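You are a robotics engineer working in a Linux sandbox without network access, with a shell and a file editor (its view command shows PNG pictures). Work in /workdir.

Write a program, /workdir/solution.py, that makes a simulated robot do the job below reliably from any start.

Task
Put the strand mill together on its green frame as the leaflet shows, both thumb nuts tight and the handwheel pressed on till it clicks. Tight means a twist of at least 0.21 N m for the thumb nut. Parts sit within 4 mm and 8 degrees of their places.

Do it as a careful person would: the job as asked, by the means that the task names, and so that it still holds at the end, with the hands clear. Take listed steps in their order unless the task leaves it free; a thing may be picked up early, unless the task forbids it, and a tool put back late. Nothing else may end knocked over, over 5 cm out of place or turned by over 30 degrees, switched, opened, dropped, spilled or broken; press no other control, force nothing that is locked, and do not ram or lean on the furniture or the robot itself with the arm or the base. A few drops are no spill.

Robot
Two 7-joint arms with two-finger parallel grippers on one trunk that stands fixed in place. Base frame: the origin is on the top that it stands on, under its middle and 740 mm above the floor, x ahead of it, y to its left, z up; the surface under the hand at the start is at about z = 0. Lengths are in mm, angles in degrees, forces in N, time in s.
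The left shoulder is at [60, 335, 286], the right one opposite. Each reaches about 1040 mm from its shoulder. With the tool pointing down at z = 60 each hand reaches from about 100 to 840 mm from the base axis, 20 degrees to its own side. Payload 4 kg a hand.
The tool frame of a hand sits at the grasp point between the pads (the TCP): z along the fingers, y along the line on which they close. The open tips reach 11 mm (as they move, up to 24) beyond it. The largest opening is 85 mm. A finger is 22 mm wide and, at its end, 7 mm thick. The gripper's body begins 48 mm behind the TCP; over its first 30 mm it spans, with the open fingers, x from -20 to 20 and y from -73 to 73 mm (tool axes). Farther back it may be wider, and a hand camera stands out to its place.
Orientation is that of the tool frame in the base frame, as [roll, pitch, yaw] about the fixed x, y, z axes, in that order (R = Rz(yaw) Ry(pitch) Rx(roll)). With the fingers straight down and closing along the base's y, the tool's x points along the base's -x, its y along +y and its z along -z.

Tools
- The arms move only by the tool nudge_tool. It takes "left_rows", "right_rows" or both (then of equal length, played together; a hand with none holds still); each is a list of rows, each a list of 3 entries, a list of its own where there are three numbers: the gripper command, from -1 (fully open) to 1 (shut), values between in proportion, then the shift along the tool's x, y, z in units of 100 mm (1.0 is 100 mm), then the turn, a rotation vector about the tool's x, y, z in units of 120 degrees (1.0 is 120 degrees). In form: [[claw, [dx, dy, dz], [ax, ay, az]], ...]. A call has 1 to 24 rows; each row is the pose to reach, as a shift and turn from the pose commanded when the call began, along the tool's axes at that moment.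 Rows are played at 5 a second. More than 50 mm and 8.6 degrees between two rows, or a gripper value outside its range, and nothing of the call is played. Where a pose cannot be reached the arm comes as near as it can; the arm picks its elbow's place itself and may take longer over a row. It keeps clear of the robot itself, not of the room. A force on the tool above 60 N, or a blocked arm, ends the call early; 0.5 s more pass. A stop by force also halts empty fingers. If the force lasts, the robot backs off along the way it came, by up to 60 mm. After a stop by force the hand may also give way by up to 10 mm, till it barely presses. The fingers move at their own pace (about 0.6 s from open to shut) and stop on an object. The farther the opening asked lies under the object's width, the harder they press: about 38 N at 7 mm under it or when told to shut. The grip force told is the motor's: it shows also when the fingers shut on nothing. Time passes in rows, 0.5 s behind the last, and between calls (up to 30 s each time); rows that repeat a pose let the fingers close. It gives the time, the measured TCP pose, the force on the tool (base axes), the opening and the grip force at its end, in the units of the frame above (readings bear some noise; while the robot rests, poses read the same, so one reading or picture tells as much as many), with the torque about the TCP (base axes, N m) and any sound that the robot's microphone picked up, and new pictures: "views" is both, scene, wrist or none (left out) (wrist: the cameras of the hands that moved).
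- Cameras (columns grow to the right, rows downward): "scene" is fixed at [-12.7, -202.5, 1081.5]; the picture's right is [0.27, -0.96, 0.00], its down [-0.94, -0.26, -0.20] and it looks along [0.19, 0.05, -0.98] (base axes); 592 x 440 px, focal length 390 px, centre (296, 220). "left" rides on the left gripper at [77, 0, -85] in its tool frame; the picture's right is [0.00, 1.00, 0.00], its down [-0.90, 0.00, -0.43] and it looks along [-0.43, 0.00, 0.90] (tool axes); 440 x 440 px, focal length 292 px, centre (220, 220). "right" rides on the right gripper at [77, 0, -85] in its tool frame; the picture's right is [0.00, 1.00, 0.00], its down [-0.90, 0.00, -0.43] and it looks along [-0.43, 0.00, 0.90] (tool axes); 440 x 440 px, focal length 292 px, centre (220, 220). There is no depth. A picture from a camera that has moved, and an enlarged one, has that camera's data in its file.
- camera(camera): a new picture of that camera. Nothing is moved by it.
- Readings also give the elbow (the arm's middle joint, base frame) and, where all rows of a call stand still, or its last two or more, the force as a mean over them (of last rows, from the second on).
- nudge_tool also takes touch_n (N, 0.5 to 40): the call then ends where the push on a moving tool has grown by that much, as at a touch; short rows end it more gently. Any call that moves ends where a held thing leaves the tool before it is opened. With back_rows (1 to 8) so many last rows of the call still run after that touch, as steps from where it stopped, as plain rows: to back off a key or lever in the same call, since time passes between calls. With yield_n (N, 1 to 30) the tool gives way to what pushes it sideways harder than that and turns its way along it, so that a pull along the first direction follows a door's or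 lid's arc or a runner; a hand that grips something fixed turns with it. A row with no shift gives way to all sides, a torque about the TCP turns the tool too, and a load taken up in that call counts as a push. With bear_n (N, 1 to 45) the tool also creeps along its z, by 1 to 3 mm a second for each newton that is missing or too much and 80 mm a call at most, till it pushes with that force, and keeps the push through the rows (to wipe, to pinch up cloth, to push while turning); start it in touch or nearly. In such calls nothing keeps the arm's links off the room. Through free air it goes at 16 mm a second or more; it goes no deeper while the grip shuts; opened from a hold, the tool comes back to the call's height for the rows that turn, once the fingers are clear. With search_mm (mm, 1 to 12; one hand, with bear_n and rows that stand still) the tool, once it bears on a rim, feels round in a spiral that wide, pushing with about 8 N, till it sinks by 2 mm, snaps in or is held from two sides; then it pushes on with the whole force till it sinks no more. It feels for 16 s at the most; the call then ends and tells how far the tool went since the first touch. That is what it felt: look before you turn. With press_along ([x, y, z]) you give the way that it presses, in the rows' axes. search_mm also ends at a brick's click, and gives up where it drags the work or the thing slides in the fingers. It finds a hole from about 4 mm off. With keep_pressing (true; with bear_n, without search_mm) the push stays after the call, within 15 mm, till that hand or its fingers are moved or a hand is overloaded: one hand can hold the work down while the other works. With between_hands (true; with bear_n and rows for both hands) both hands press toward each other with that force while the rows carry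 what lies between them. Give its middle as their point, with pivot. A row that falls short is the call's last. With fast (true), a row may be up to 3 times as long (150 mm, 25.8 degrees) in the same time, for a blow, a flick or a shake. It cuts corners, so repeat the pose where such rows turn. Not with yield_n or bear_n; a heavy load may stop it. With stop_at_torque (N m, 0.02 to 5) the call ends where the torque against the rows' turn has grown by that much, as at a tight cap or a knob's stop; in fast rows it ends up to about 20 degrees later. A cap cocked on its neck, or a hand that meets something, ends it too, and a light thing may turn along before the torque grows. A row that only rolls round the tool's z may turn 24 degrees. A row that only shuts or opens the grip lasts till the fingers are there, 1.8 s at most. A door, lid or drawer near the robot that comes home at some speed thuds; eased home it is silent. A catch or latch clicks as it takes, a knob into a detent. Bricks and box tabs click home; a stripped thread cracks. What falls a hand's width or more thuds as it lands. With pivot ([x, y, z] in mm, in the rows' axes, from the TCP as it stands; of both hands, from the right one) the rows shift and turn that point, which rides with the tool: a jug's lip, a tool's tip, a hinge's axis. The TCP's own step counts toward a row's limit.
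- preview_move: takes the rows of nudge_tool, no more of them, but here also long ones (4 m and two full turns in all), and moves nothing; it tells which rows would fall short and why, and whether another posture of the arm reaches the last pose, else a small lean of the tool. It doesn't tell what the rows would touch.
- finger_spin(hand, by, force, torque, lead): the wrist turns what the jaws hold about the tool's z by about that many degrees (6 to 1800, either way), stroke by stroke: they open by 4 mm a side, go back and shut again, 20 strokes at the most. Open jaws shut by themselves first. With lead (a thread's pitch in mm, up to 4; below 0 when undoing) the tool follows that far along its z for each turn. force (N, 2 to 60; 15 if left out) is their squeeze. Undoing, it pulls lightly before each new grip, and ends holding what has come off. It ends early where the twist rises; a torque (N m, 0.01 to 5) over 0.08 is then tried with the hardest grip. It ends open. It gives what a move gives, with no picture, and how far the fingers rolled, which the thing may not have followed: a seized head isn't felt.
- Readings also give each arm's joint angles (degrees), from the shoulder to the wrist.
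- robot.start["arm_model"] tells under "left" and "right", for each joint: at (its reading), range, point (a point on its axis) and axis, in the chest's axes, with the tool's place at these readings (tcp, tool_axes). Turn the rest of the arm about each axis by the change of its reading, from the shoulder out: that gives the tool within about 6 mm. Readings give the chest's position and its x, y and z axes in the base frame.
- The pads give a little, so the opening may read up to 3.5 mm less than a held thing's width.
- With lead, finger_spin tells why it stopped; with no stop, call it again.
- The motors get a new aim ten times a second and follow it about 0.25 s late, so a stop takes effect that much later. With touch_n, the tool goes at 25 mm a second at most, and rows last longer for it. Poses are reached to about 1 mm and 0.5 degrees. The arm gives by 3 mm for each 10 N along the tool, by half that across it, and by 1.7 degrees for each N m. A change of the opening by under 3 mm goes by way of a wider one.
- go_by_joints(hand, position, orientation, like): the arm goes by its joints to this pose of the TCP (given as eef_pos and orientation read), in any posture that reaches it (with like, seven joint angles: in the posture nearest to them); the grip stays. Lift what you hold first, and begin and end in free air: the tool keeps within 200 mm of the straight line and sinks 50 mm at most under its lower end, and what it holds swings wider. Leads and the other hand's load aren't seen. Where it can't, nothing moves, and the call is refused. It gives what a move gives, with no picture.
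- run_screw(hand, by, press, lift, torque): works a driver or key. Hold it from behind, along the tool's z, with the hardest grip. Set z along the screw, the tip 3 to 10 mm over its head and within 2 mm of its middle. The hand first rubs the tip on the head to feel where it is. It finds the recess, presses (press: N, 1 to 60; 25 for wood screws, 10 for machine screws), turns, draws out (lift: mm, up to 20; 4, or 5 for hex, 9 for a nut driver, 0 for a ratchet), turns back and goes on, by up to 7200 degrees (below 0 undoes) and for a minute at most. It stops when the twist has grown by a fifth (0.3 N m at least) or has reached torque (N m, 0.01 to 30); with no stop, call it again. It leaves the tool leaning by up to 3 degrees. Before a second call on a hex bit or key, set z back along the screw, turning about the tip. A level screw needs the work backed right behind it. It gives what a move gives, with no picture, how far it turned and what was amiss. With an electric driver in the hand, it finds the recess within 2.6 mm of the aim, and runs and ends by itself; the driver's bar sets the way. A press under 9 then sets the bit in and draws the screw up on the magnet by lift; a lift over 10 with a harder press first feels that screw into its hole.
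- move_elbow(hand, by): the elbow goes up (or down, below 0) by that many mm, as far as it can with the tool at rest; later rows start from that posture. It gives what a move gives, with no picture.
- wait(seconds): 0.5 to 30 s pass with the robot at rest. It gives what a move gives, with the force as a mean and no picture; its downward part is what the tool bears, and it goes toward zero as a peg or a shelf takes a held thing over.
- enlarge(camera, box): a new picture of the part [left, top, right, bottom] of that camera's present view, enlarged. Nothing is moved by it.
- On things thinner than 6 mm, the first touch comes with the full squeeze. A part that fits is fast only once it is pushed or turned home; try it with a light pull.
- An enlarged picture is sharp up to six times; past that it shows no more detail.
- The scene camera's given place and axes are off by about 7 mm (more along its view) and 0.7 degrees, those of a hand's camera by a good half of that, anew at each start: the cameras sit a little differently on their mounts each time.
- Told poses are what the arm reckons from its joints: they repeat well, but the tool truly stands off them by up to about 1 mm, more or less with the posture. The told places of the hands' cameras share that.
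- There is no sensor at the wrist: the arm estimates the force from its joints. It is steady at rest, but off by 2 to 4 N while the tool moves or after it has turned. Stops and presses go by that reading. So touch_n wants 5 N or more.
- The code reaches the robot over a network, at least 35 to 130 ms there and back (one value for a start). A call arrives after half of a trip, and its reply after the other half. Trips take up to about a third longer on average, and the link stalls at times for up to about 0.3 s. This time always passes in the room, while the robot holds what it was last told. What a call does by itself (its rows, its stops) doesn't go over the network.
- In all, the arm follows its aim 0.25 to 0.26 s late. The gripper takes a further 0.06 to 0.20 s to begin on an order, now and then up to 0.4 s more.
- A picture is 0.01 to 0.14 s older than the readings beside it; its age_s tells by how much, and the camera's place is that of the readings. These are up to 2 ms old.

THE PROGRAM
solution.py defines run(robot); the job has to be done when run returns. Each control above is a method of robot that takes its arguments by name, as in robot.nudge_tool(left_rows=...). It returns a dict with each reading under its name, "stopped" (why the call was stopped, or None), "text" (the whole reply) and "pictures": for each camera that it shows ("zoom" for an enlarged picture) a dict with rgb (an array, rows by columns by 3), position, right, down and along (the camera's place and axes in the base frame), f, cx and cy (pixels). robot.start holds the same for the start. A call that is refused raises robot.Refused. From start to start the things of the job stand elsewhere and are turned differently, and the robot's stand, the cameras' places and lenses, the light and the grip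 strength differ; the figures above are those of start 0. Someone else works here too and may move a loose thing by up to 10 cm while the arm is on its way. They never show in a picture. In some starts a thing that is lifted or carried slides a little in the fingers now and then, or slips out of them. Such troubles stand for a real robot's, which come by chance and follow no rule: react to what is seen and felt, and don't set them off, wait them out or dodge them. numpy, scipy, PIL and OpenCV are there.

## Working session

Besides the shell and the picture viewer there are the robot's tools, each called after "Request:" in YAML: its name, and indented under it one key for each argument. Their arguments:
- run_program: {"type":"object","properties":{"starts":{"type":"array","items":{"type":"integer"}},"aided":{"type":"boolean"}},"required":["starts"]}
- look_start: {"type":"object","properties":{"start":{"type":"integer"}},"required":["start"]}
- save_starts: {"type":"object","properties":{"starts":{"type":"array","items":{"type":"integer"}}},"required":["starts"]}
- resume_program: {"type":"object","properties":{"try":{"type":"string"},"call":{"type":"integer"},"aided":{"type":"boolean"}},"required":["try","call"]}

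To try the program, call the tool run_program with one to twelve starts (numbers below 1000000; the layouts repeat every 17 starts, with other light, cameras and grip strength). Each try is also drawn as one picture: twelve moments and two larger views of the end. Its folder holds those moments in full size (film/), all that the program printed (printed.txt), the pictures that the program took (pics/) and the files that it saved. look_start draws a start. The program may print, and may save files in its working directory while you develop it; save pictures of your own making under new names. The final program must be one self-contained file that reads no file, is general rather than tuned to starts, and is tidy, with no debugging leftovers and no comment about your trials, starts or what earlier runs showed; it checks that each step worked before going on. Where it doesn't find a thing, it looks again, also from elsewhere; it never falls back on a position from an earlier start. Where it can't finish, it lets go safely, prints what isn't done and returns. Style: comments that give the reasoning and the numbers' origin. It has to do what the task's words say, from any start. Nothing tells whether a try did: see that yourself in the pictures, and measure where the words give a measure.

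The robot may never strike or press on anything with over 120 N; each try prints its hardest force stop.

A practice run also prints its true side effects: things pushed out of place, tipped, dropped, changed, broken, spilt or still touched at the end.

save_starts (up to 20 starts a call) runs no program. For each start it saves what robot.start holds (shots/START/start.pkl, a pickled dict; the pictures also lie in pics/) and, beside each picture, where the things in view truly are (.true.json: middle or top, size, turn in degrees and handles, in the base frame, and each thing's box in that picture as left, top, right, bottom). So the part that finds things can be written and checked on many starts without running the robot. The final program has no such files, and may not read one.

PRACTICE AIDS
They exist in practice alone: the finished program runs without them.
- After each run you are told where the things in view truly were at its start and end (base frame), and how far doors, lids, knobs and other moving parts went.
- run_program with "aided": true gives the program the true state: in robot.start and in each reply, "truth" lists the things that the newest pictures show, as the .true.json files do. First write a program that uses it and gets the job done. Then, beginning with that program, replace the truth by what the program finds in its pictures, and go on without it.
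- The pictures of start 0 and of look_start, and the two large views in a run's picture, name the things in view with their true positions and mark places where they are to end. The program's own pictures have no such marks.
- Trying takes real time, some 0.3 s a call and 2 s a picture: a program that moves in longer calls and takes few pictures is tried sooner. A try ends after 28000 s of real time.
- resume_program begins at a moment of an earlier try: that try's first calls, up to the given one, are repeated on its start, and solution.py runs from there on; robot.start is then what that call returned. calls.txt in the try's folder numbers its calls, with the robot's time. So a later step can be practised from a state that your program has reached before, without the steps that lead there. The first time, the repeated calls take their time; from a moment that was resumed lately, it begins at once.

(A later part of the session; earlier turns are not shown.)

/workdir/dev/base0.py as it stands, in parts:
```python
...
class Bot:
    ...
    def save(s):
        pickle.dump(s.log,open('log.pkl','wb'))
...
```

```bash
cd /workdir && sed -n 1015,1095p solution.py; echo ......; sed -n 1796,2130p solution.py
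```

```text
        links = [rod(a - 40 * unit(b - a), b + 40 * unit(b - a), LINK_RADIUS) for a, b in zip(points, points[1:])]
        return [self.column(), *links, rod((0, 0, 25), (0, 0, -170), 100).at(tool[0])]

    def call(self, control, **arguments):
        """Use one of the robot's controls, and note what it reads and hears. Gives the reply."""
        try:
            reply = getattr(self.robot, control)(**arguments)
        except self.robot.Refused as refusal:
            raise Trouble(f"{control} was refused: {refusal}") from None
        self.readings.update(reply)
        self.heard += str(reply.get("heard", ""))
        return reply

    def play(self, targets, **options):
        """One row for each target pose. Gives the robot's reply."""
        steps = [inverse(self.aim) @ target for target in targets]
        claw = 1 - 2 * self.opening / FULL_OPENING
        rows = [[claw, (step[:3, 3] / 100).tolist(), (rotvec(step) / 120).tolist()] for step in steps]
        reply = self.call("nudge_tool", **{f"{self.name}_rows": rows}, **options)
        self.settle(None if reply["stopped"] or "bear_n" in options else targets[-1])
        return reply

    def settle(self, target):
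        """Reckon the commanded pose, which is not told. Joints that stick leave the measured one up to 1 mm off it."""
        self.aim = self.pose if target is None or gap(self.pose, target)[0] > 1.6 else between(target, self.pose, 0.4)

    def slide(self, target, step=25.0, **options):
        """Go straight to the target by so many mm a row. Gives the reason if it stopped on the way."""
        distance, angle = gap(self.aim, target)
        count = int(np.ceil(max(distance / step, angle / 6, 1)))
        targets = [between(self.aim, target, (k + 1) / count) for k in range(count)]
        for first in range(0, count, 24):
            stopped = self.play(targets[first:first + 24], **options)["stopped"]
            if stopped:
                return stopped
        return None

    def swing(self, joints):
        """Go by the joints to this posture. Gives the reason if it stopped on the way."""
        target = self.chain.forward(joints)[2][0]
        order = {"hand": self.name, "position": target[:3, 3].tolist(), "like": joints.tolist(),
                 "orientation": Rotation.from_matrix(target[:3, :3]).as_euler("xyz", degrees=True).tolist()}
        for third in np.split(self.chain.forward(np.linspace(self.joints, joints, 10)[1:])[2], 3):
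            with contextlib.suppress(Trouble):
                stopped = self.call("go_by_joints", **order)["stopped"]
                break
            # A joint move is refused with a joint at its end or the wrist straight, so rows make a third of the same way.
            for tool in third:
                unless(self.slide(tool))
        else:
            stopped = f"the {self.name} arm came out in another posture" if sway(self.joints, joints) > 15 else None
        self.settle(None if stopped else target)
        self.hover = self.aim[:3, 3]
        return stopped

    def push(self, along, force, rows=8, aside=(0, 0, 0), **options):
        """Creep along a direction till the tool presses with this force, and keep it up while shifting aside."""
        targets = [pose_of(step) @ self.aim for step in np.linspace((0, 0, 0), aside, rows)]
        self.play(targets, bear_n=force, press_along=(along @ self.aim[:3, :3]).tolist(), **options)

    def withdraw(self):
        """Go back up to where the hand came down from."""
        if self.hover[2] > self.aim[2, 3] + 2:
            self.slide(pose_of(self.hover, self.aim[:3, :3]), 10)

    def has_clicked(self):
        """Whether the handwheel's catch has been heard to snap in, and not to pop out since."""
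        return max(self.heard.rfind("snap"), self.heard.rfind("click")) > self.heard.rfind("pop")

    def twirl(self, angle, torque):
        """Turn a nut between the fingers, which end open. Tells whether it took this torque."""
        limit = {"torque": torque} if torque else {}
        reply = self.call("finger_spin", hand=self.name, by=angle, lead=float(np.sign(angle)) * THREAD_PITCH, **limit)
        self.settle(None)
        self.opening = self.width
        return "torque asked" in (reply["stopped"] or "")

    def open_to(self, width):
        self.opening = float(np.clip(width, 0, FULL_OPENING))
        self.play([self.aim] * 2)

......
class Fitter:
    def __init__(self, robot):
        self.bench = Bench(robot)
        self.seats = leaflet_steps()

    # -- one step -----------------------------------------------------------

    def persist(self, name, step, *arguments):
        """Keep at a step, with the hands freed after each setback. Tells whether it went through."""
        for _ in range(TRIES):
            try:
                self.free_hands()
                step(*arguments)
            except (Trouble, ValueError, cv2.error) as trouble:     # the last two: a picture with nothing to work on
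                print(f"{name}: {trouble}")
            else:
                print(f"{name}: done")
                return True
        return False

    def complete(self, seat):
        """One step of the leaflet. It takes up to four carries, and more if other parts are in the way."""
        for _ in range(8):
            if seat.part:
                return self.finish(seat)
            self.advance(seat)
        raise Trouble(f"the {seat.kind.name} does not come to lie right")

    def advance(self, seat):
        """Carry one part: into the seat if that can be done, else out of the way or to where it is easier to take."""
        bench = self.bench
        bench.find_parts()
        loose = [part for part in bench.lying() if not part.fitted]
        parts = [part for part in loose if part.kind is seat.kind]
        if not parts:
            raise Trouble(f"no {seat.kind.name} is to be seen")
        place = (bench.frame @ seat.place)[:3, 3]
        part = min(parts, key=lambda part: (round(seat.kind.tip_over(part.pose, seat.place) / 90), not self.in_the_way(part),
                                            np.linalg.norm(part.centre - place)))
        stray = next((other for other in loose if other is not part and self.in_the_way(other)), None)
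        bench.inspect(stray or part)
        planner = Planner(bench, stray or part)
        if stray:
            own = [later for later in self.seats if later.kind is stray.kind and not later.part]
            seat = min(own, key=lambda later: stray.kind.tip_over(stray.pose, later.place))
        elif plan := planner.carry(part.pose, seat.ways(bench.frame), seat.lean):
            self.take(plan)
            return self.install(plan, seat)
        plan = planner.stopover(seat)
        if not plan:
            return self.draw_out(planner)
        self.take(plan)
        self.set_down(plan.arm, plan.way)
        del plan.part.tried[-2:]

    def in_the_way(self, part):
        """Whether a part lies on the frame's base, where the growing mill would shut it in."""
        zone = Solid((*BASE_SIZE / 2, 200), self.bench.frame)
        return Obstacles([zone]).clearance(apply(part.pose, part.kind.skin)) < 0

    def finish(self, seat):
        """Tighten the seat's part if it is a nut, and see that it sits in its place."""
        bench, part = self.bench, seat.part
        try:
            if part.kind is NUT:
                self.tighten(part, bench.frame @ seat.place)
            if not any(self.sits(part, arm) for arm in bench.close_ups(part, 3)):
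                part.lose(part.centre)
                raise Trouble(f"the {part.kind.name} does not sit in its place")
        finally:
            seat.part = part if part.fitted else None
        seat.done = True

    def sits(self, part, arm):
        """Whether this hand's camera sees a fitted part within the 4 mm and 8 degrees that the task allows."""
        kind, others = part.kind, self.bench.mill(part)
        view = arm.look(part.centre, 2 * kind.radius + 30)
        # The wheel is free to turn with its roller.
        places = [part.pose @ turn(Y, roll) for roll in (range(0, 360, 10) if kind is WHEEL else [0])]
        fits = [(fit(kind.shape, place, [view], 3, (2,) * 6, others=others), place) for place in places]
        pose, place = max(fits, key=lambda match: share_seen(kind.shape, match[0], view, others))
        return share_seen(kind.shape, pose, view, others) > kind.sure - 0.1 and np.less(gap(pose, place), (4, 8)).all()

    # -- taking and setting down --------------------------------------------

    def go_to(self, arm, tools):
        """Travel to the first of these tool poses, in a posture that also serves for the rest."""
        posture = self.bench.posture_for(arm, tools, self.bench.obstacles(arm))
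        if not posture:
            raise Trouble(f"the {arm.name} arm does not reach")
        self.bench.travel(arm, posture[1])

    def take(self, plan):
        arm, part, grip = plan.arm, plan.part, plan.grip
        kind, others = part.kind, self.bench.mill(part)
        part.tried += [(arm, part.pose @ grip.tool), (arm, plan.way[-1] @ grip.tool)]
        arm.open_to(plan.opening)
        self.go_to(arm, [backed_off(part.pose @ grip.tool, HOVER), part.pose @ grip.tool])
        # The last look is from just over the part, so that it cannot be moved unnoticed.
        for height in (HOVER - 10, 45):
            unless(arm.slide(backed_off(part.pose @ grip.tool, height), 15))
            view = arm.look(part.centre, 2 * kind.radius + 30)
            pose = fit(kind.shape, part.pose, [view], 2.5, (2, 2, 0.7, 0.5, 0.5, 2), others=others)
            if share_seen(kind.shape, pose, view, others) < 0.75 * kind.sure or gap(pose, part.pose)[0] > 4:
                raise Trouble(f"the {kind.name} is not seen where it lay")
            part.pose = pose
        tool = part.pose @ grip.tool
        if arm.slide(tool, 4, touch_n=LIGHT_TOUCH) and gap(arm.pose, tool)[0] > 2:
            raise Trouble(f"a finger met something beside the {kind.name}")
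        arm.open_to(0)
        # The pads give by up to 3.5 mm.
        if not grip.width - 4.5 < arm.width < grip.width + 2:
            arm.open_to(plan.opening)
            raise Trouble(f"the fingers did not close squarely on the {kind.name}")
        arm.held, arm.hold, arm.pinch = part, inverse(grip.tool), arm.width
        unless(arm.slide(backed_off(tool, 25), 5, touch_n=2 * FIRM_TOUCH) or arm.slide(backed_off(tool, HOVER)))
        self.check_hold(arm)

    def draw_out(self, planner):
        """Draw a part that no grip reaches along the table. The pads cling to it better than the wood does."""
        part, way = planner.part, planner.way_out()
        if not way:
            raise Trouble(f"no finger reaches the {part.kind.name}")
        arm, (over, on, out, off) = way
        arm.open_to(0)
        self.go_to(arm, [over, on, out, off])
        unless(arm.slide(on @ shift(z=-12), 5, touch_n=LIGHT_TOUCH))
        arm.slide(shift(z=-4) @ on, 1, touch_n=LIGHT_TOUCH)
        arm.push(-Z, LIGHT_TOUCH, 20, (out - on)[:3, 3])
        part.lose(part.centre + (out - on)[:3, 3])
        unless(arm.slide(off, 12))

    def check_hold(self, arm):
        """Measure how the part now sits in the fingers: the pads leave it free to slide and swivel between them."""
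        kind = arm.held.kind
        if not arm.is_holding():
            raise Trouble(f"the {kind.name} has slipped out of the fingers")
        view, others = arm.look(apply(arm.pose @ arm.hold, kind.middle), 2 * kind.radius + 40), self.bench.mill()
        fits = [fit(kind.shape, arm.pose @ shift(x, 0, z) @ turn(Y, swivel) @ arm.hold, [view], 3, (4, 0.7, 4, 1, 6, 1),
                    arm.pose[:3, :3], others) for x, z, swivel in itertools.product((0, -6, 6), (0, -5, 5, 10), (0, -18, 18))]
        # Of fits that are about as good, the one that departs least from the last hold is believed.
        best = max(fits, key=lambda pose: share_seen(kind.shape, pose, view, others)
                   - min(sum(gap(pose, arm.pose @ arm.hold)) / 60, 0.1))
        if share_seen(kind.shape, best, view, others) < kind.sure - 0.12:
            raise Trouble(f"the {kind.name} has shifted in the fingers")
        arm.hold = inverse(arm.pose) @ best
        return view

    def set_down(self, arm, way):
        """Lower the held part onto the table till it touches, let go and rise."""
        self.go_to(arm, [step @ inverse(arm.hold) for step in way])
        unless(arm.slide(shift(z=45) @ way[-1] @ inverse(arm.hold)))
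        with contextlib.suppress(Trouble):      # a part that cannot be made out is set down by touch alone
            self.check_hold(arm)
        tool = way[-1] @ inverse(arm.hold)
        if not arm.slide(shift(z=5) @ tool, 4, touch_n=LIGHT_TOUCH):
            arm.slide(shift(z=-3) @ tool, 1, touch_n=LIGHT_TOUCH)
        part, as_planned = arm.held, arm.is_holding() and gap(arm.pose, tool)[0] < 5
        self.let_go(arm, way[-1])
        if not as_planned:
            part.lose(part.centre)
        unless(arm.slide(backed_off(arm.aim, 40), 12))
        arm.withdraw()

    @staticmethod
    def let_go(arm, pose):
        arm.open_to(arm.pinch + 2 + 2 * RELEASE_GAP)
        arm.held.pose, arm.held = pose, None

    def free_hands(self):
        """After a setback, get both hands empty and back up in free air."""
        for arm in self.bench.arms:
            if arm.held:
                arm.open_to(0)      # gives fingers that have lost their part the time to shut
                if not arm.is_holding():
                    arm.held.lose(arm.pose[:3, 3])
                    arm.held = None
            arm.withdraw()
            if arm.held:
                way = Planner(self.bench, arm.held).way_aside(arm)
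                self.set_down(arm, way or [shift(z=HOVER) @ arm.held.pose, arm.held.pose])

    def let_down(self):
        """The last resort for a hand that gets nowhere: lower its part straight down till it rests, and let go."""
        for arm in self.bench.arms:
            with contextlib.suppress(Trouble):
                if arm.held:
                    arm.slide(shift(z=-arm.aim[2, 3]) @ arm.aim, 4, touch_n=LIGHT_TOUCH)
                    self.let_go(arm, arm.pose @ arm.hold)
                arm.withdraw()

    # -- fitting ------------------------------------------------------------

    def sight(self, arm, way):
        """The tool poses for a way into the mill, corrected by where this hand sees the frame from here.

        The held part is measured from the same place, so the errors of arm and camera cancel. Height and tilt
        are known better than they can be seen from above.
        """
        bench = self.bench
        views = [self.check_hold(arm), arm.look()]
        others = [solid for part in bench.lying() for solid in part.solids()] + arm.held.kind.shape.at(arm.pose @ arm.hold)
        frame = fit(FRAME, bench.frame, views, 4, (1.5, 1.5, 0.1, 0.02, 0.02, 0.3), others=others)
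        # The obstacles are grown by 1.5 mm, which a part that has slid may use up.
        if not hand_fits(bench.obstacles(arm), [way[-1] @ inverse(arm.hold)], arm.pinch, -2.0):
            raise Trouble(f"the {arm.held.kind.name} has slid too far in the fingers")
        return [frame @ inverse(bench.frame) @ step @ inverse(arm.hold) for step in way]

    def install(self, plan, seat):
        arm, part, way = plan.arm, plan.part, plan.way
        if part.kind is NUT:        # it only slips over the plain end of its post
            way = [way[0], shift(z=THREAD_LENGTH) @ way[-1]]
        self.go_to(arm, [step @ inverse(arm.hold) for step in way])
        (self.press_on if part.kind is WHEEL else self.lower_in)(arm, way)
        self.let_go(arm, way[-1])
        part.fitted, seat.part = True, part
        if part.kind is WHEEL:
            unless(arm.slide(pose_of((way[1] - way[2])[:3, 3]) @ arm.aim, 5))
        if part.kind is not NUT:
            unless(arm.slide(backed_off(arm.aim, arm.hover[2] + 25 - arm.aim[2, 3]), 12))
        if part.kind is WHEEL and not arm.has_clicked():
            part.fitted, seat.part = False, None
            raise Trouble("the handwheel has come loose again")

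    def feel_in(self, arm, home, along):
        """Move the held part in till the tool is home, feeling round for the hole wherever it bears on a rim.

        The holes have under 1 mm of play, less than the arm can be aimed. Tells whether it got there.
        """
        def left():
            return (home[:3, 3] - arm.pose[:3, 3]) @ along

        arm.slide(pose_of(3 * along) @ home, 2.5, touch_n=LIGHT_TOUCH)
        for _ in range(3):
            before = left()
            if before < 2.5 or not arm.is_holding():
                break
            arm.push(along, 10, 2, search_mm=4)
            if left() > before - 2:
                break
        if left() >= 2.5 or not arm.is_holding():
            # The tool also stops short if the part has slid out of the fingers a little.
            place = home @ arm.hold
            self.check_hold(arm)
            home = place @ inverse(arm.hold)
        return left() < 2.5

    def lower_in(self, arm, way):
        """Lower the held part over the posts, or between them, till it sits."""
        for _ in range(3):
            over, home = self.sight(arm, way)
            unless(arm.slide(shift(z=-4) @ over, 5))
            try:
                if self.feel_in(arm, home, -Z):
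                    return
            except Trouble:
                if not arm.is_holding():
                    return      # let slip on the way down, it has most likely fallen into place; that is checked next
            unless(arm.slide(shift(z=over[2, 3] - arm.aim[2, 3]) @ arm.aim, 5, touch_n=2 * FIRM_TOUCH))
        raise Trouble(f"the {arm.held.kind.name} does not go down")

    def press_on(self, arm, way):
        """Bring the held wheel down beside the roller's stub, feel its bore onto it and push till it clicks."""
        along = self.bench.frame[:3, 1]
        for _ in range(3):
            over, beside, home = self.sight(arm, way)
            place = home @ arm.hold
            unless(arm.slide(beside, 5, touch_n=FIRM_TOUCH))
            self.check_hold(arm)
            home = place @ inverse(arm.hold)
            unless(arm.slide(pose_of(-18 * along) @ home, 3))
            arm.heard = ""
            with contextlib.suppress(Trouble):
                if self.feel_in(arm, home, along) and not arm.has_clicked():
                    arm.push(along, 20)
            if arm.has_clicked():
                return
            unless(arm.slide(pose_of((beside - arm.aim)[:3, 3] @ along * along) @ arm.aim, 3, touch_n=2 * FIRM_TOUCH)
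                   or arm.slide(over, 12))
        raise Trouble("the handwheel does not click")

    def tighten(self, nut, place):
        """Run a nut that has been set on its post down the thread and tighten it."""
        arm = self.hand_round(nut)
        # Six turns take it down. The strokes leave the hand a little askew, so it is set straight every other turn.
        for _ in range(7):
            tight = arm.twirl(800, SNUG)
            self.square_up(arm, nut)
            if tight and nut.pose[2, 3] < place[2, 3] + THREAD_LENGTH / 2 + 1:
                arm.twirl(40, TIGHT)
                nut.pose = place
                unless(arm.slide(shift(z=55) @ arm.aim, 12))
                return
            if tight:
                arm.twirl(-400, None)       # it binds before it is down: start the thread anew
                self.square_up(arm, nut)
        raise Trouble("the nut does not come tight")

    def hand_round(self, nut):
        """Have a hand's open fingers round a nut on its post. Gives that arm."""
        bench = self.bench
        arm = min(bench.arms, key=lambda arm: gap(arm.pose, nut.pose)[0])
        if gap(arm.pose, nut.pose)[0] > 70:
            for arm in bench.handiest(nut.centre):
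                if bench.view_from(arm, [pose_of(nut.centre + 65 * Z, pointing_down(yaw)) for yaw in range(0, 360, 45)]):
                    break
            else:
                raise Trouble("no hand reaches the nut")
        self.square_up(arm, nut)
        return arm

    @staticmethod
    def square_up(arm, nut):
        """Find a nut on its post and bring the open fingers upright round it."""
        arm.open_to(42)
        view = arm.look(nut.centre, 70)
        guesses = [fit(NUT.shape, shift(z=-drop) @ nut.pose, [view], 2, (1, 1, 3, 0.2, 0.2, 0.2)) for drop in (0, -2, 2, 4)]
        nut.pose = max(guesses, key=lambda guess: share_seen(NUT.shape, guess, view))
        if share_seen(NUT.shape, nut.pose, view) < 0.6:
            nut.lose(nut.centre)
            raise Trouble("the nut is not on its post")
        # The fingertips end 3 mm over the plate when the nut is down.
        unless(arm.slide(pose_of(nut.pose[:3, 3] + (tip_reach(28) - 12) * Z, axes_along(-Z, arm.aim[:3, 0])), 8))


def run(robot):
    fitter = Fitter(robot)
    if fitter.persist("looking round", fitter.bench.survey):
        for seat in fitter.seats:
            if not fitter.persist(seat.name, fitter.complete, seat):
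                break       # each step rests on the one before
    if not fitter.persist("hands clear", fitter.bench.park_both):
        fitter.let_down()
    undone = [seat.name for seat in fitter.seats if not seat.done]
    print(f"NOT DONE: {', '.join(undone)}" if undone else "The strand mill is together.")
```

```bash
cd /workdir && grep -n "^SNUG\|^TIGHT" solution.py; ls runs/034_start5007/film; cat > /tmp/mont.py <<'EOF'
import glob, os, json, numpy as np
from PIL import Image, ImageDraw
starts=[117,118]+list(range(5001,5011))
W=Image.new('RGB',(4*444,3*330))
for i,s in enumerate(starts):
    fs=sorted(glob.glob(f'runs/034_start{s}/film/*.png')+glob.glob(f'runs/034_start{s}/film/*.jpg'))
    fs=[f for f in fs if 'end' not in os.path.basename(f)] or fs
    im=Image.open(fs[-1]).convert('RGB').resize((444,330))
    ImageDraw.Draw(im).text((4,4),f'{s} {os.path.basename(fs[-1])}',fill='yellow')
    W.paste(im,((i%4)*444,(i//4)*330))
W.save('tmp/end_034.png')
EOF
python3 /tmp/mont.py
```

```text
1792:SNUG, TIGHT = 0.30, 0.45
00_0s.png
01_44s.png
02_82s.png
03_177s.png
04_259s.png
05_377s.png
06_474s.png
07_669s.png
08_930s.png
09_1230s.png
10_1411s.png
11_1611s.png
```

View /workdir/tmp/end_034.png

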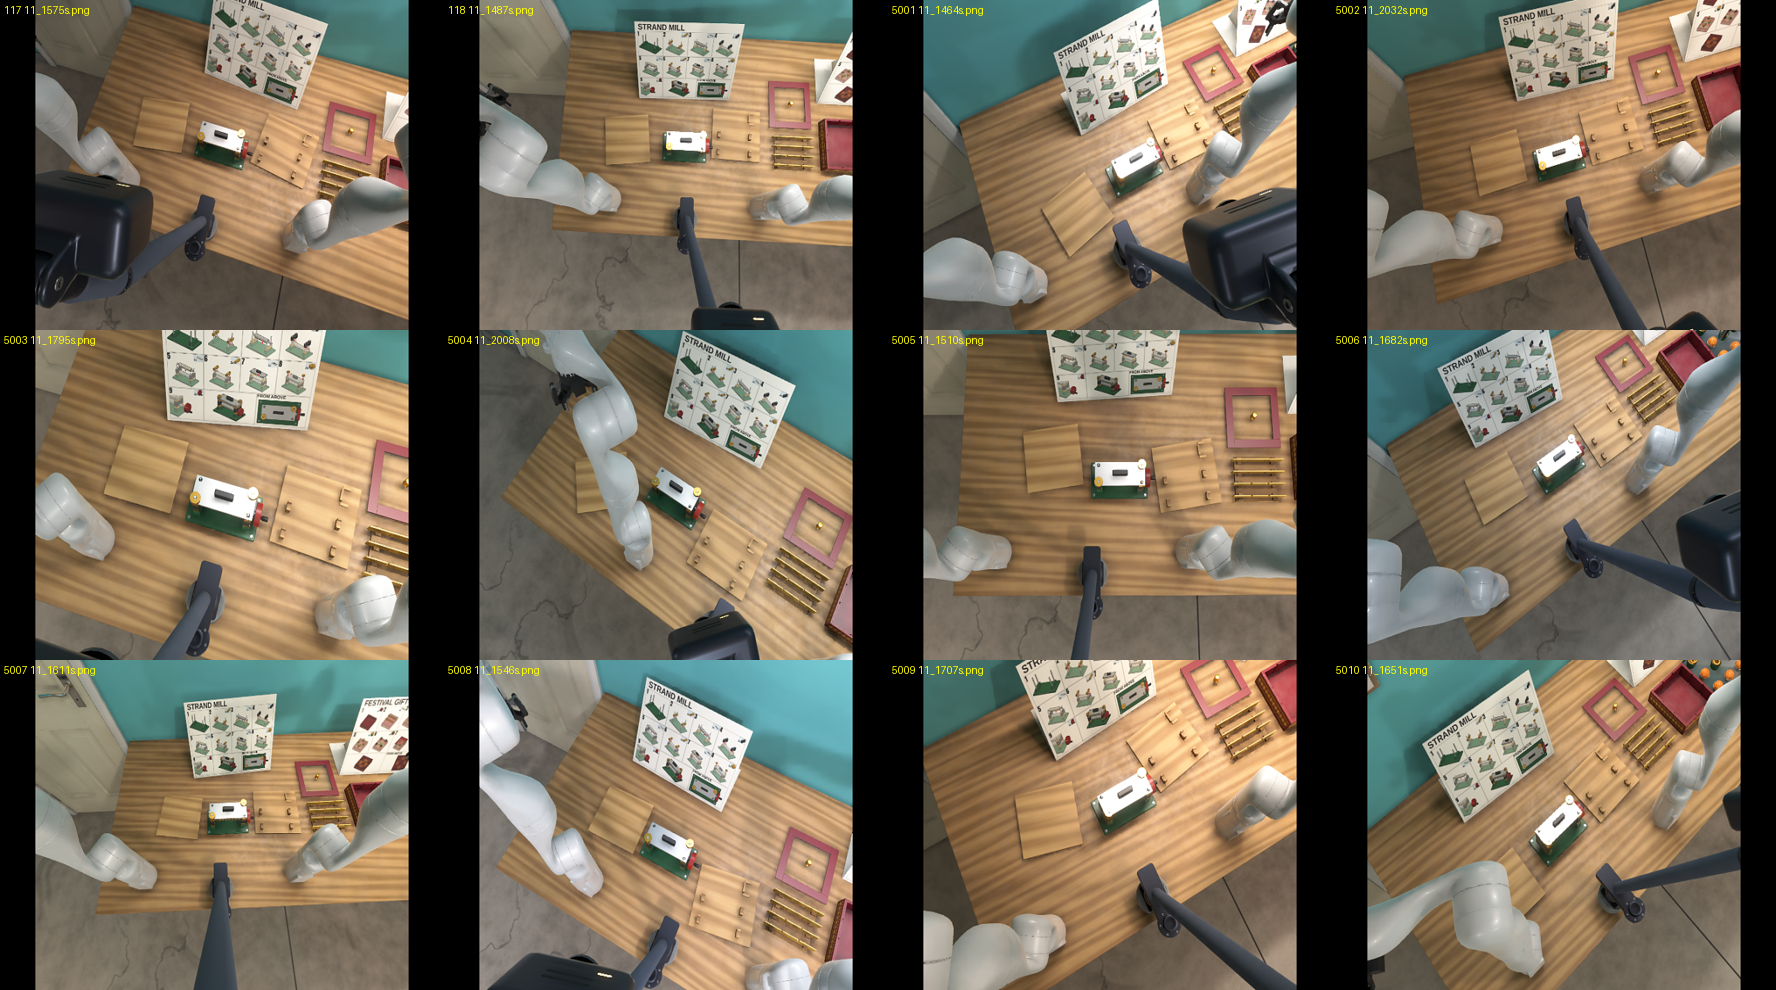

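```bash
cd /workdir && sed -n 610,657p runs/034_start5002/calls.txt | tr '\n' ';'; ls runs/034_start5002/pics | grep png | tail -36 | tr '\n' ' '; cat > /tmp/mont2.py <<'EOF'
import glob, os
from PIL import Image, ImageDraw
fs=sorted(glob.glob('runs/034_start5002/pics/*.png'))[-30:]
W=Image.new('RGB',(6*300,5*300))
for i,f in enumerate(fs):
    im=Image.open(f).convert('RGB').resize((300,300))
    ImageDraw.Draw(im).text((4,4),os.path.basename(f),fill='yellow')
    W.paste(im,((i%6)*300,(i//6)*300))
W.save('tmp/wheel_5002.png')
EOF
python3 /tmp/mont2.py
```

```text
610 1685.3 s nudge_tool;611 1685.4 s enlarge;612 1686.3 s nudge_tool;613 1747.1 s finger_spin;614 1748.1 s nudge_tool;615 1748.2 s enlarge;616 1749.1 s nudge_tool;617 1814.3 s finger_spin;618 1815.3 s nudge_tool;619 1815.4 s enlarge;620 1816.3 s nudge_tool;621 1822.7 s finger_spin;622 1824.3 s nudge_tool;623 1825.7 s nudge_tool;624 1825.8 s enlarge;625 1831.2 s go_by_joints;626 1831.3 s camera;627 1831.5 s enlarge;628 1842.7 s go_by_joints;629 1842.8 s enlarge;630 1852.0 s nudge_tool;631 1864.7 s go_by_joints;632 1865.5 s nudge_tool;633 1865.6 s enlarge;634 1867.0 s nudge_tool;635 1867.1 s enlarge;636 1870.2 s nudge_tool;637 1872.1 s nudge_tool;638 1873.9 s nudge_tool;639 1875.4 s nudge_tool;640 1875.5 s enlarge;641 1882.6 s go_by_joints;642 1882.7 s enlarge;643 1884.8 s camera;644 1888.8 s nudge_tool;645 1888.9 s enlarge;646 1892.2 s nudge_tool;647 1895.1 s nudge_tool;648 1897.3 s nudge_tool;649 1899.1 s nudge_tool;650 1901.0 s nudge_tool;651 1901.1 s enlarge;652 1903.2 s camera;653 1905.8 s nudge_tool;654 1905.9 s enlarge;655 1909.3 s nudge_tool;656 1910.3 s nudge_tool;657 1911.5 s nudge_tool;644_zoom.png 646_zoom.png 651_zoom.png 654_zoom.png 655_right.png 660_zoom.png 665_zoom.png 669_zoom.png 674_zoom.png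 679_zoom.png 681_right.png 682_zoom.png 684_zoom.png 688_zoom.png 690_zoom.png 695_zoom.png 697_zoom.png 698_right.png 700_zoom.png 706_zoom.png 707_right.png 709_zoom.png 716_zoom.png 717_right.png 719_zoom.png 732_zoom.png 740_right.png 741_zoom.png 743_zoom.png 750_zoom.png 752_zoom.png 757_zoom.png 760_zoom.png 761_left.png 763_zoom.png 771_zoom.png 
```

View /workdir/tmp/wheel_5002.png

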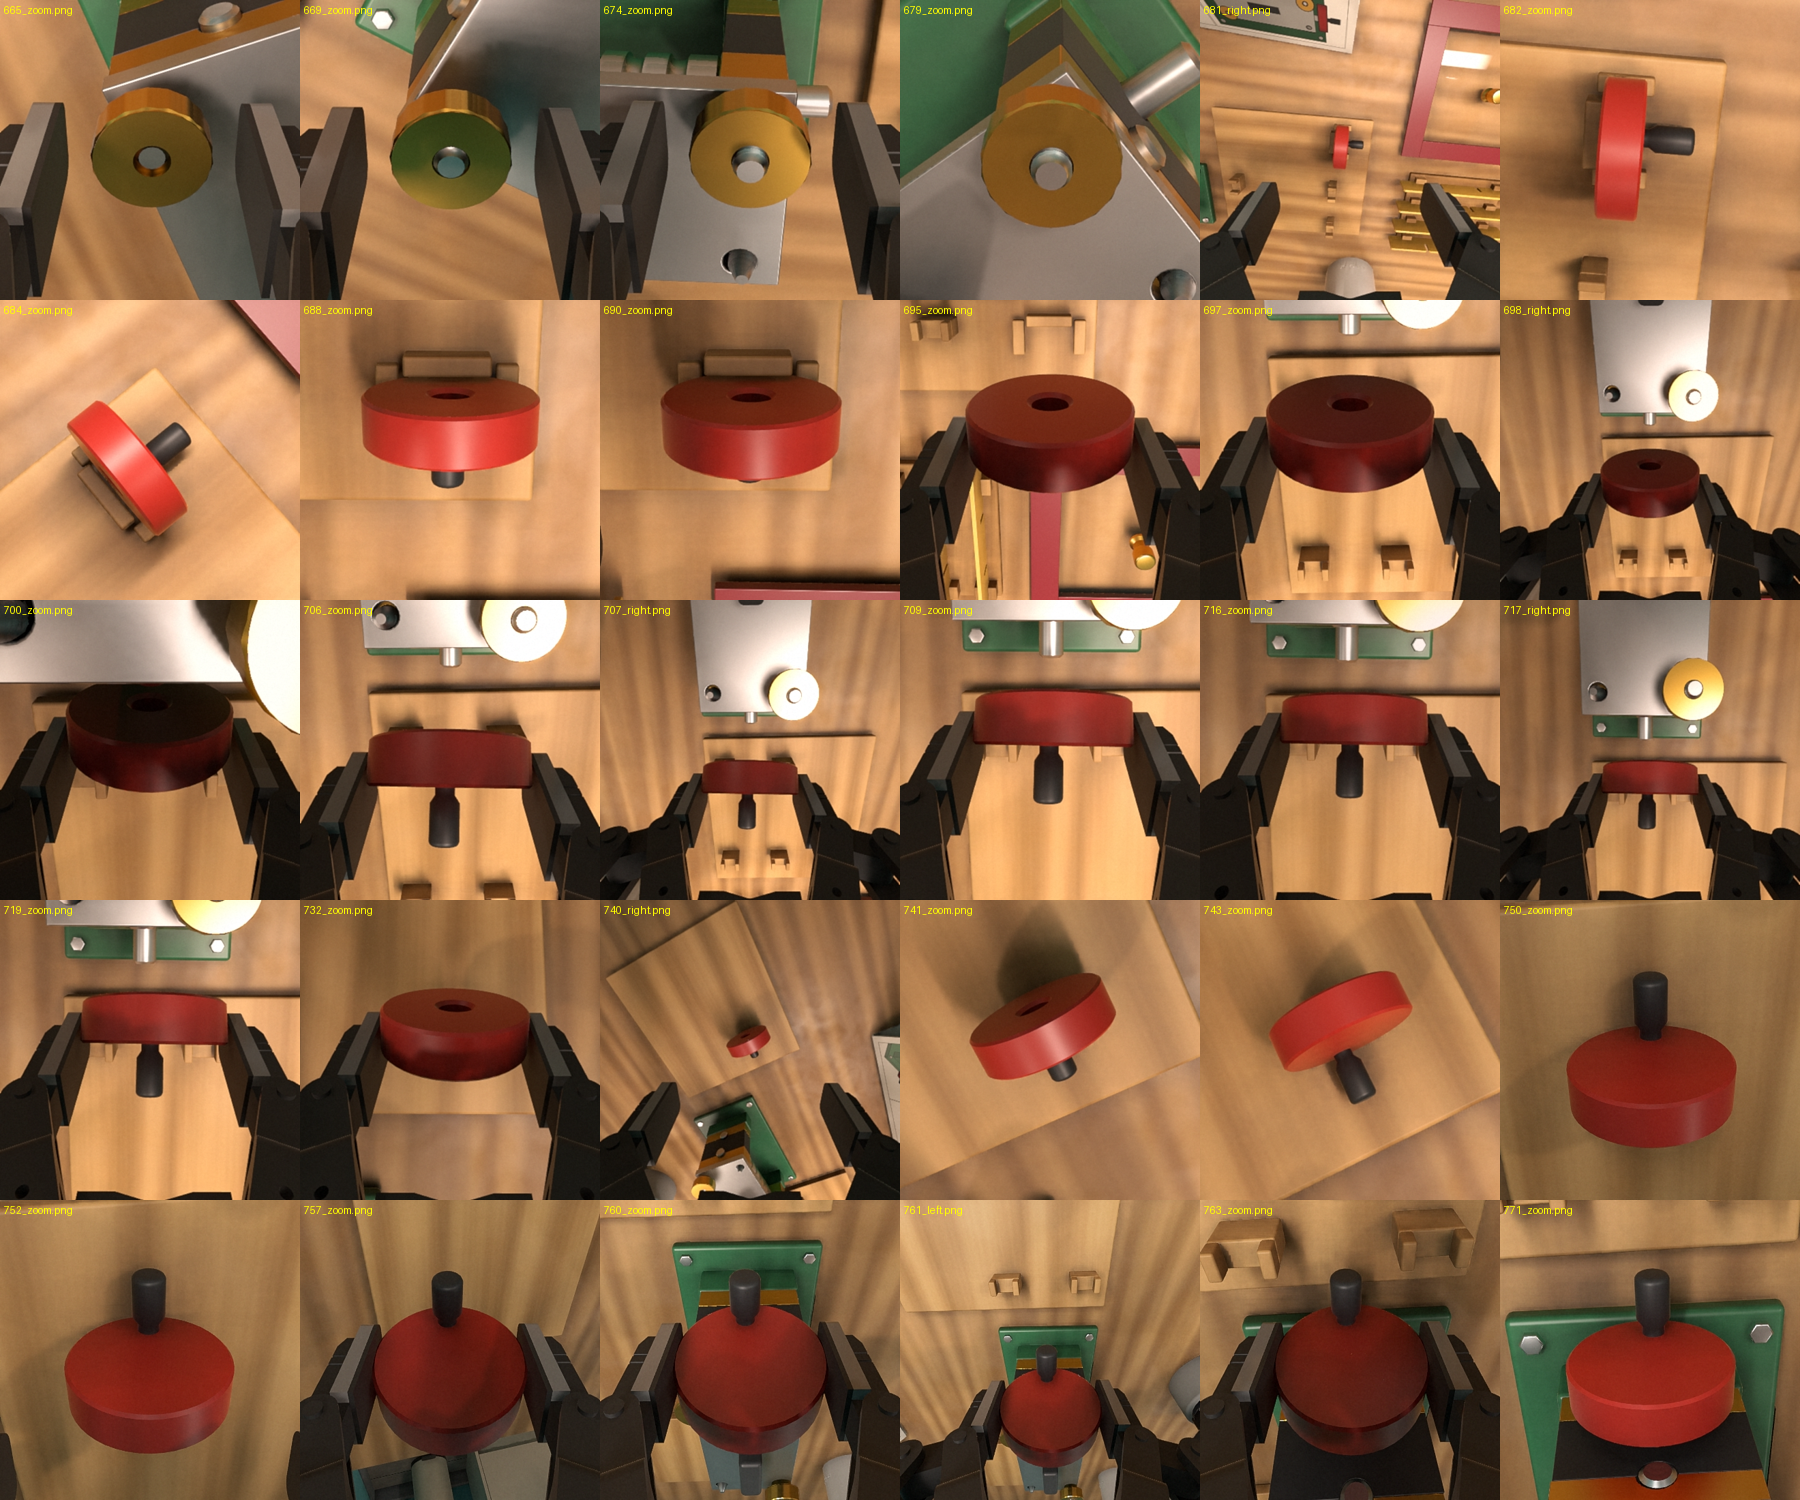

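```bash
cd /workdir && cmp solution.py runs/034_start5010/solution.py && cmp solution.py runs/032_start114/solution.py && echo "same as tested"; grep -n "^import\|^from" solution.py; grep -n -i "open(\|truth\|pickle\|imwrite\|\.save\|debug\|trace(\|TODO\|start [0-9]\|trial\|earlier run\|sleep" solution.py; grep -n "print(" solution.py; sed -n 1,30p solution.py; cat runs/032_start11[3-6]/printed.txt | grep -v ": done$"
```

```text
same as tested
8:import collections
9:import contextlib
10:import functools
11:import heapq
12:import itertools
14:import cv2
15:import numpy as np
16:from scipy.spatial.transform import Rotation
1322:                    print(f"looking from elsewhere: {trouble}")
1810:                print(f"{name}: {trouble}")
1812:                print(f"{name}: done")
2130:    print(f"NOT DONE: {', '.join(undone)}" if undone else "The strand mill is together.")
"""Put the strand mill together in the order of its leaflet.

The hand cameras find the frame and the parts by fitting edge models to their pictures. Each part is taken with a
grip that also suits its seat (it is set down and turned first where there is none), felt into place, and looked at
again before the next one is begun. A part that is moved or dropped is looked for and taken anew.
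"""

import collections
import contextlib
import functools
import heapq
import itertools

import cv2
import numpy as np
from scipy.spatial.transform import Rotation

# ---------------------------------------------------------------------------
# Geometry. Lengths are in mm, angles in degrees, poses are 4 x 4 matrices.
# ---------------------------------------------------------------------------

X, Y, Z = np.eye(3)


def unit(v):
    return v / np.maximum(np.linalg.norm(v, axis=-1, keepdims=True), 1e-9)


def spin(axis, angle):
    """Rotation matrices about a unit axis, for one angle or an array of them."""
right spacer block: stopped in row 1 (right hand): the held thing left the tool; the commanded pose is now the measured one
left upper bearing block: the brass bearing block has shifted in the fingers
The strand mill is together.
top plate: the top plate is not seen where it lay
top plate: the top plate no longer lies where it did
The strand mill is together.
left lower bearing block: the brass bearing block has slipped out of the fingers
right lower bearing block: the brass bearing block has slipped out of the fingers
The strand mill is together.
left lower bearing block: the brass bearing block has slid too far in the fingers
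The strand mill is together.
```

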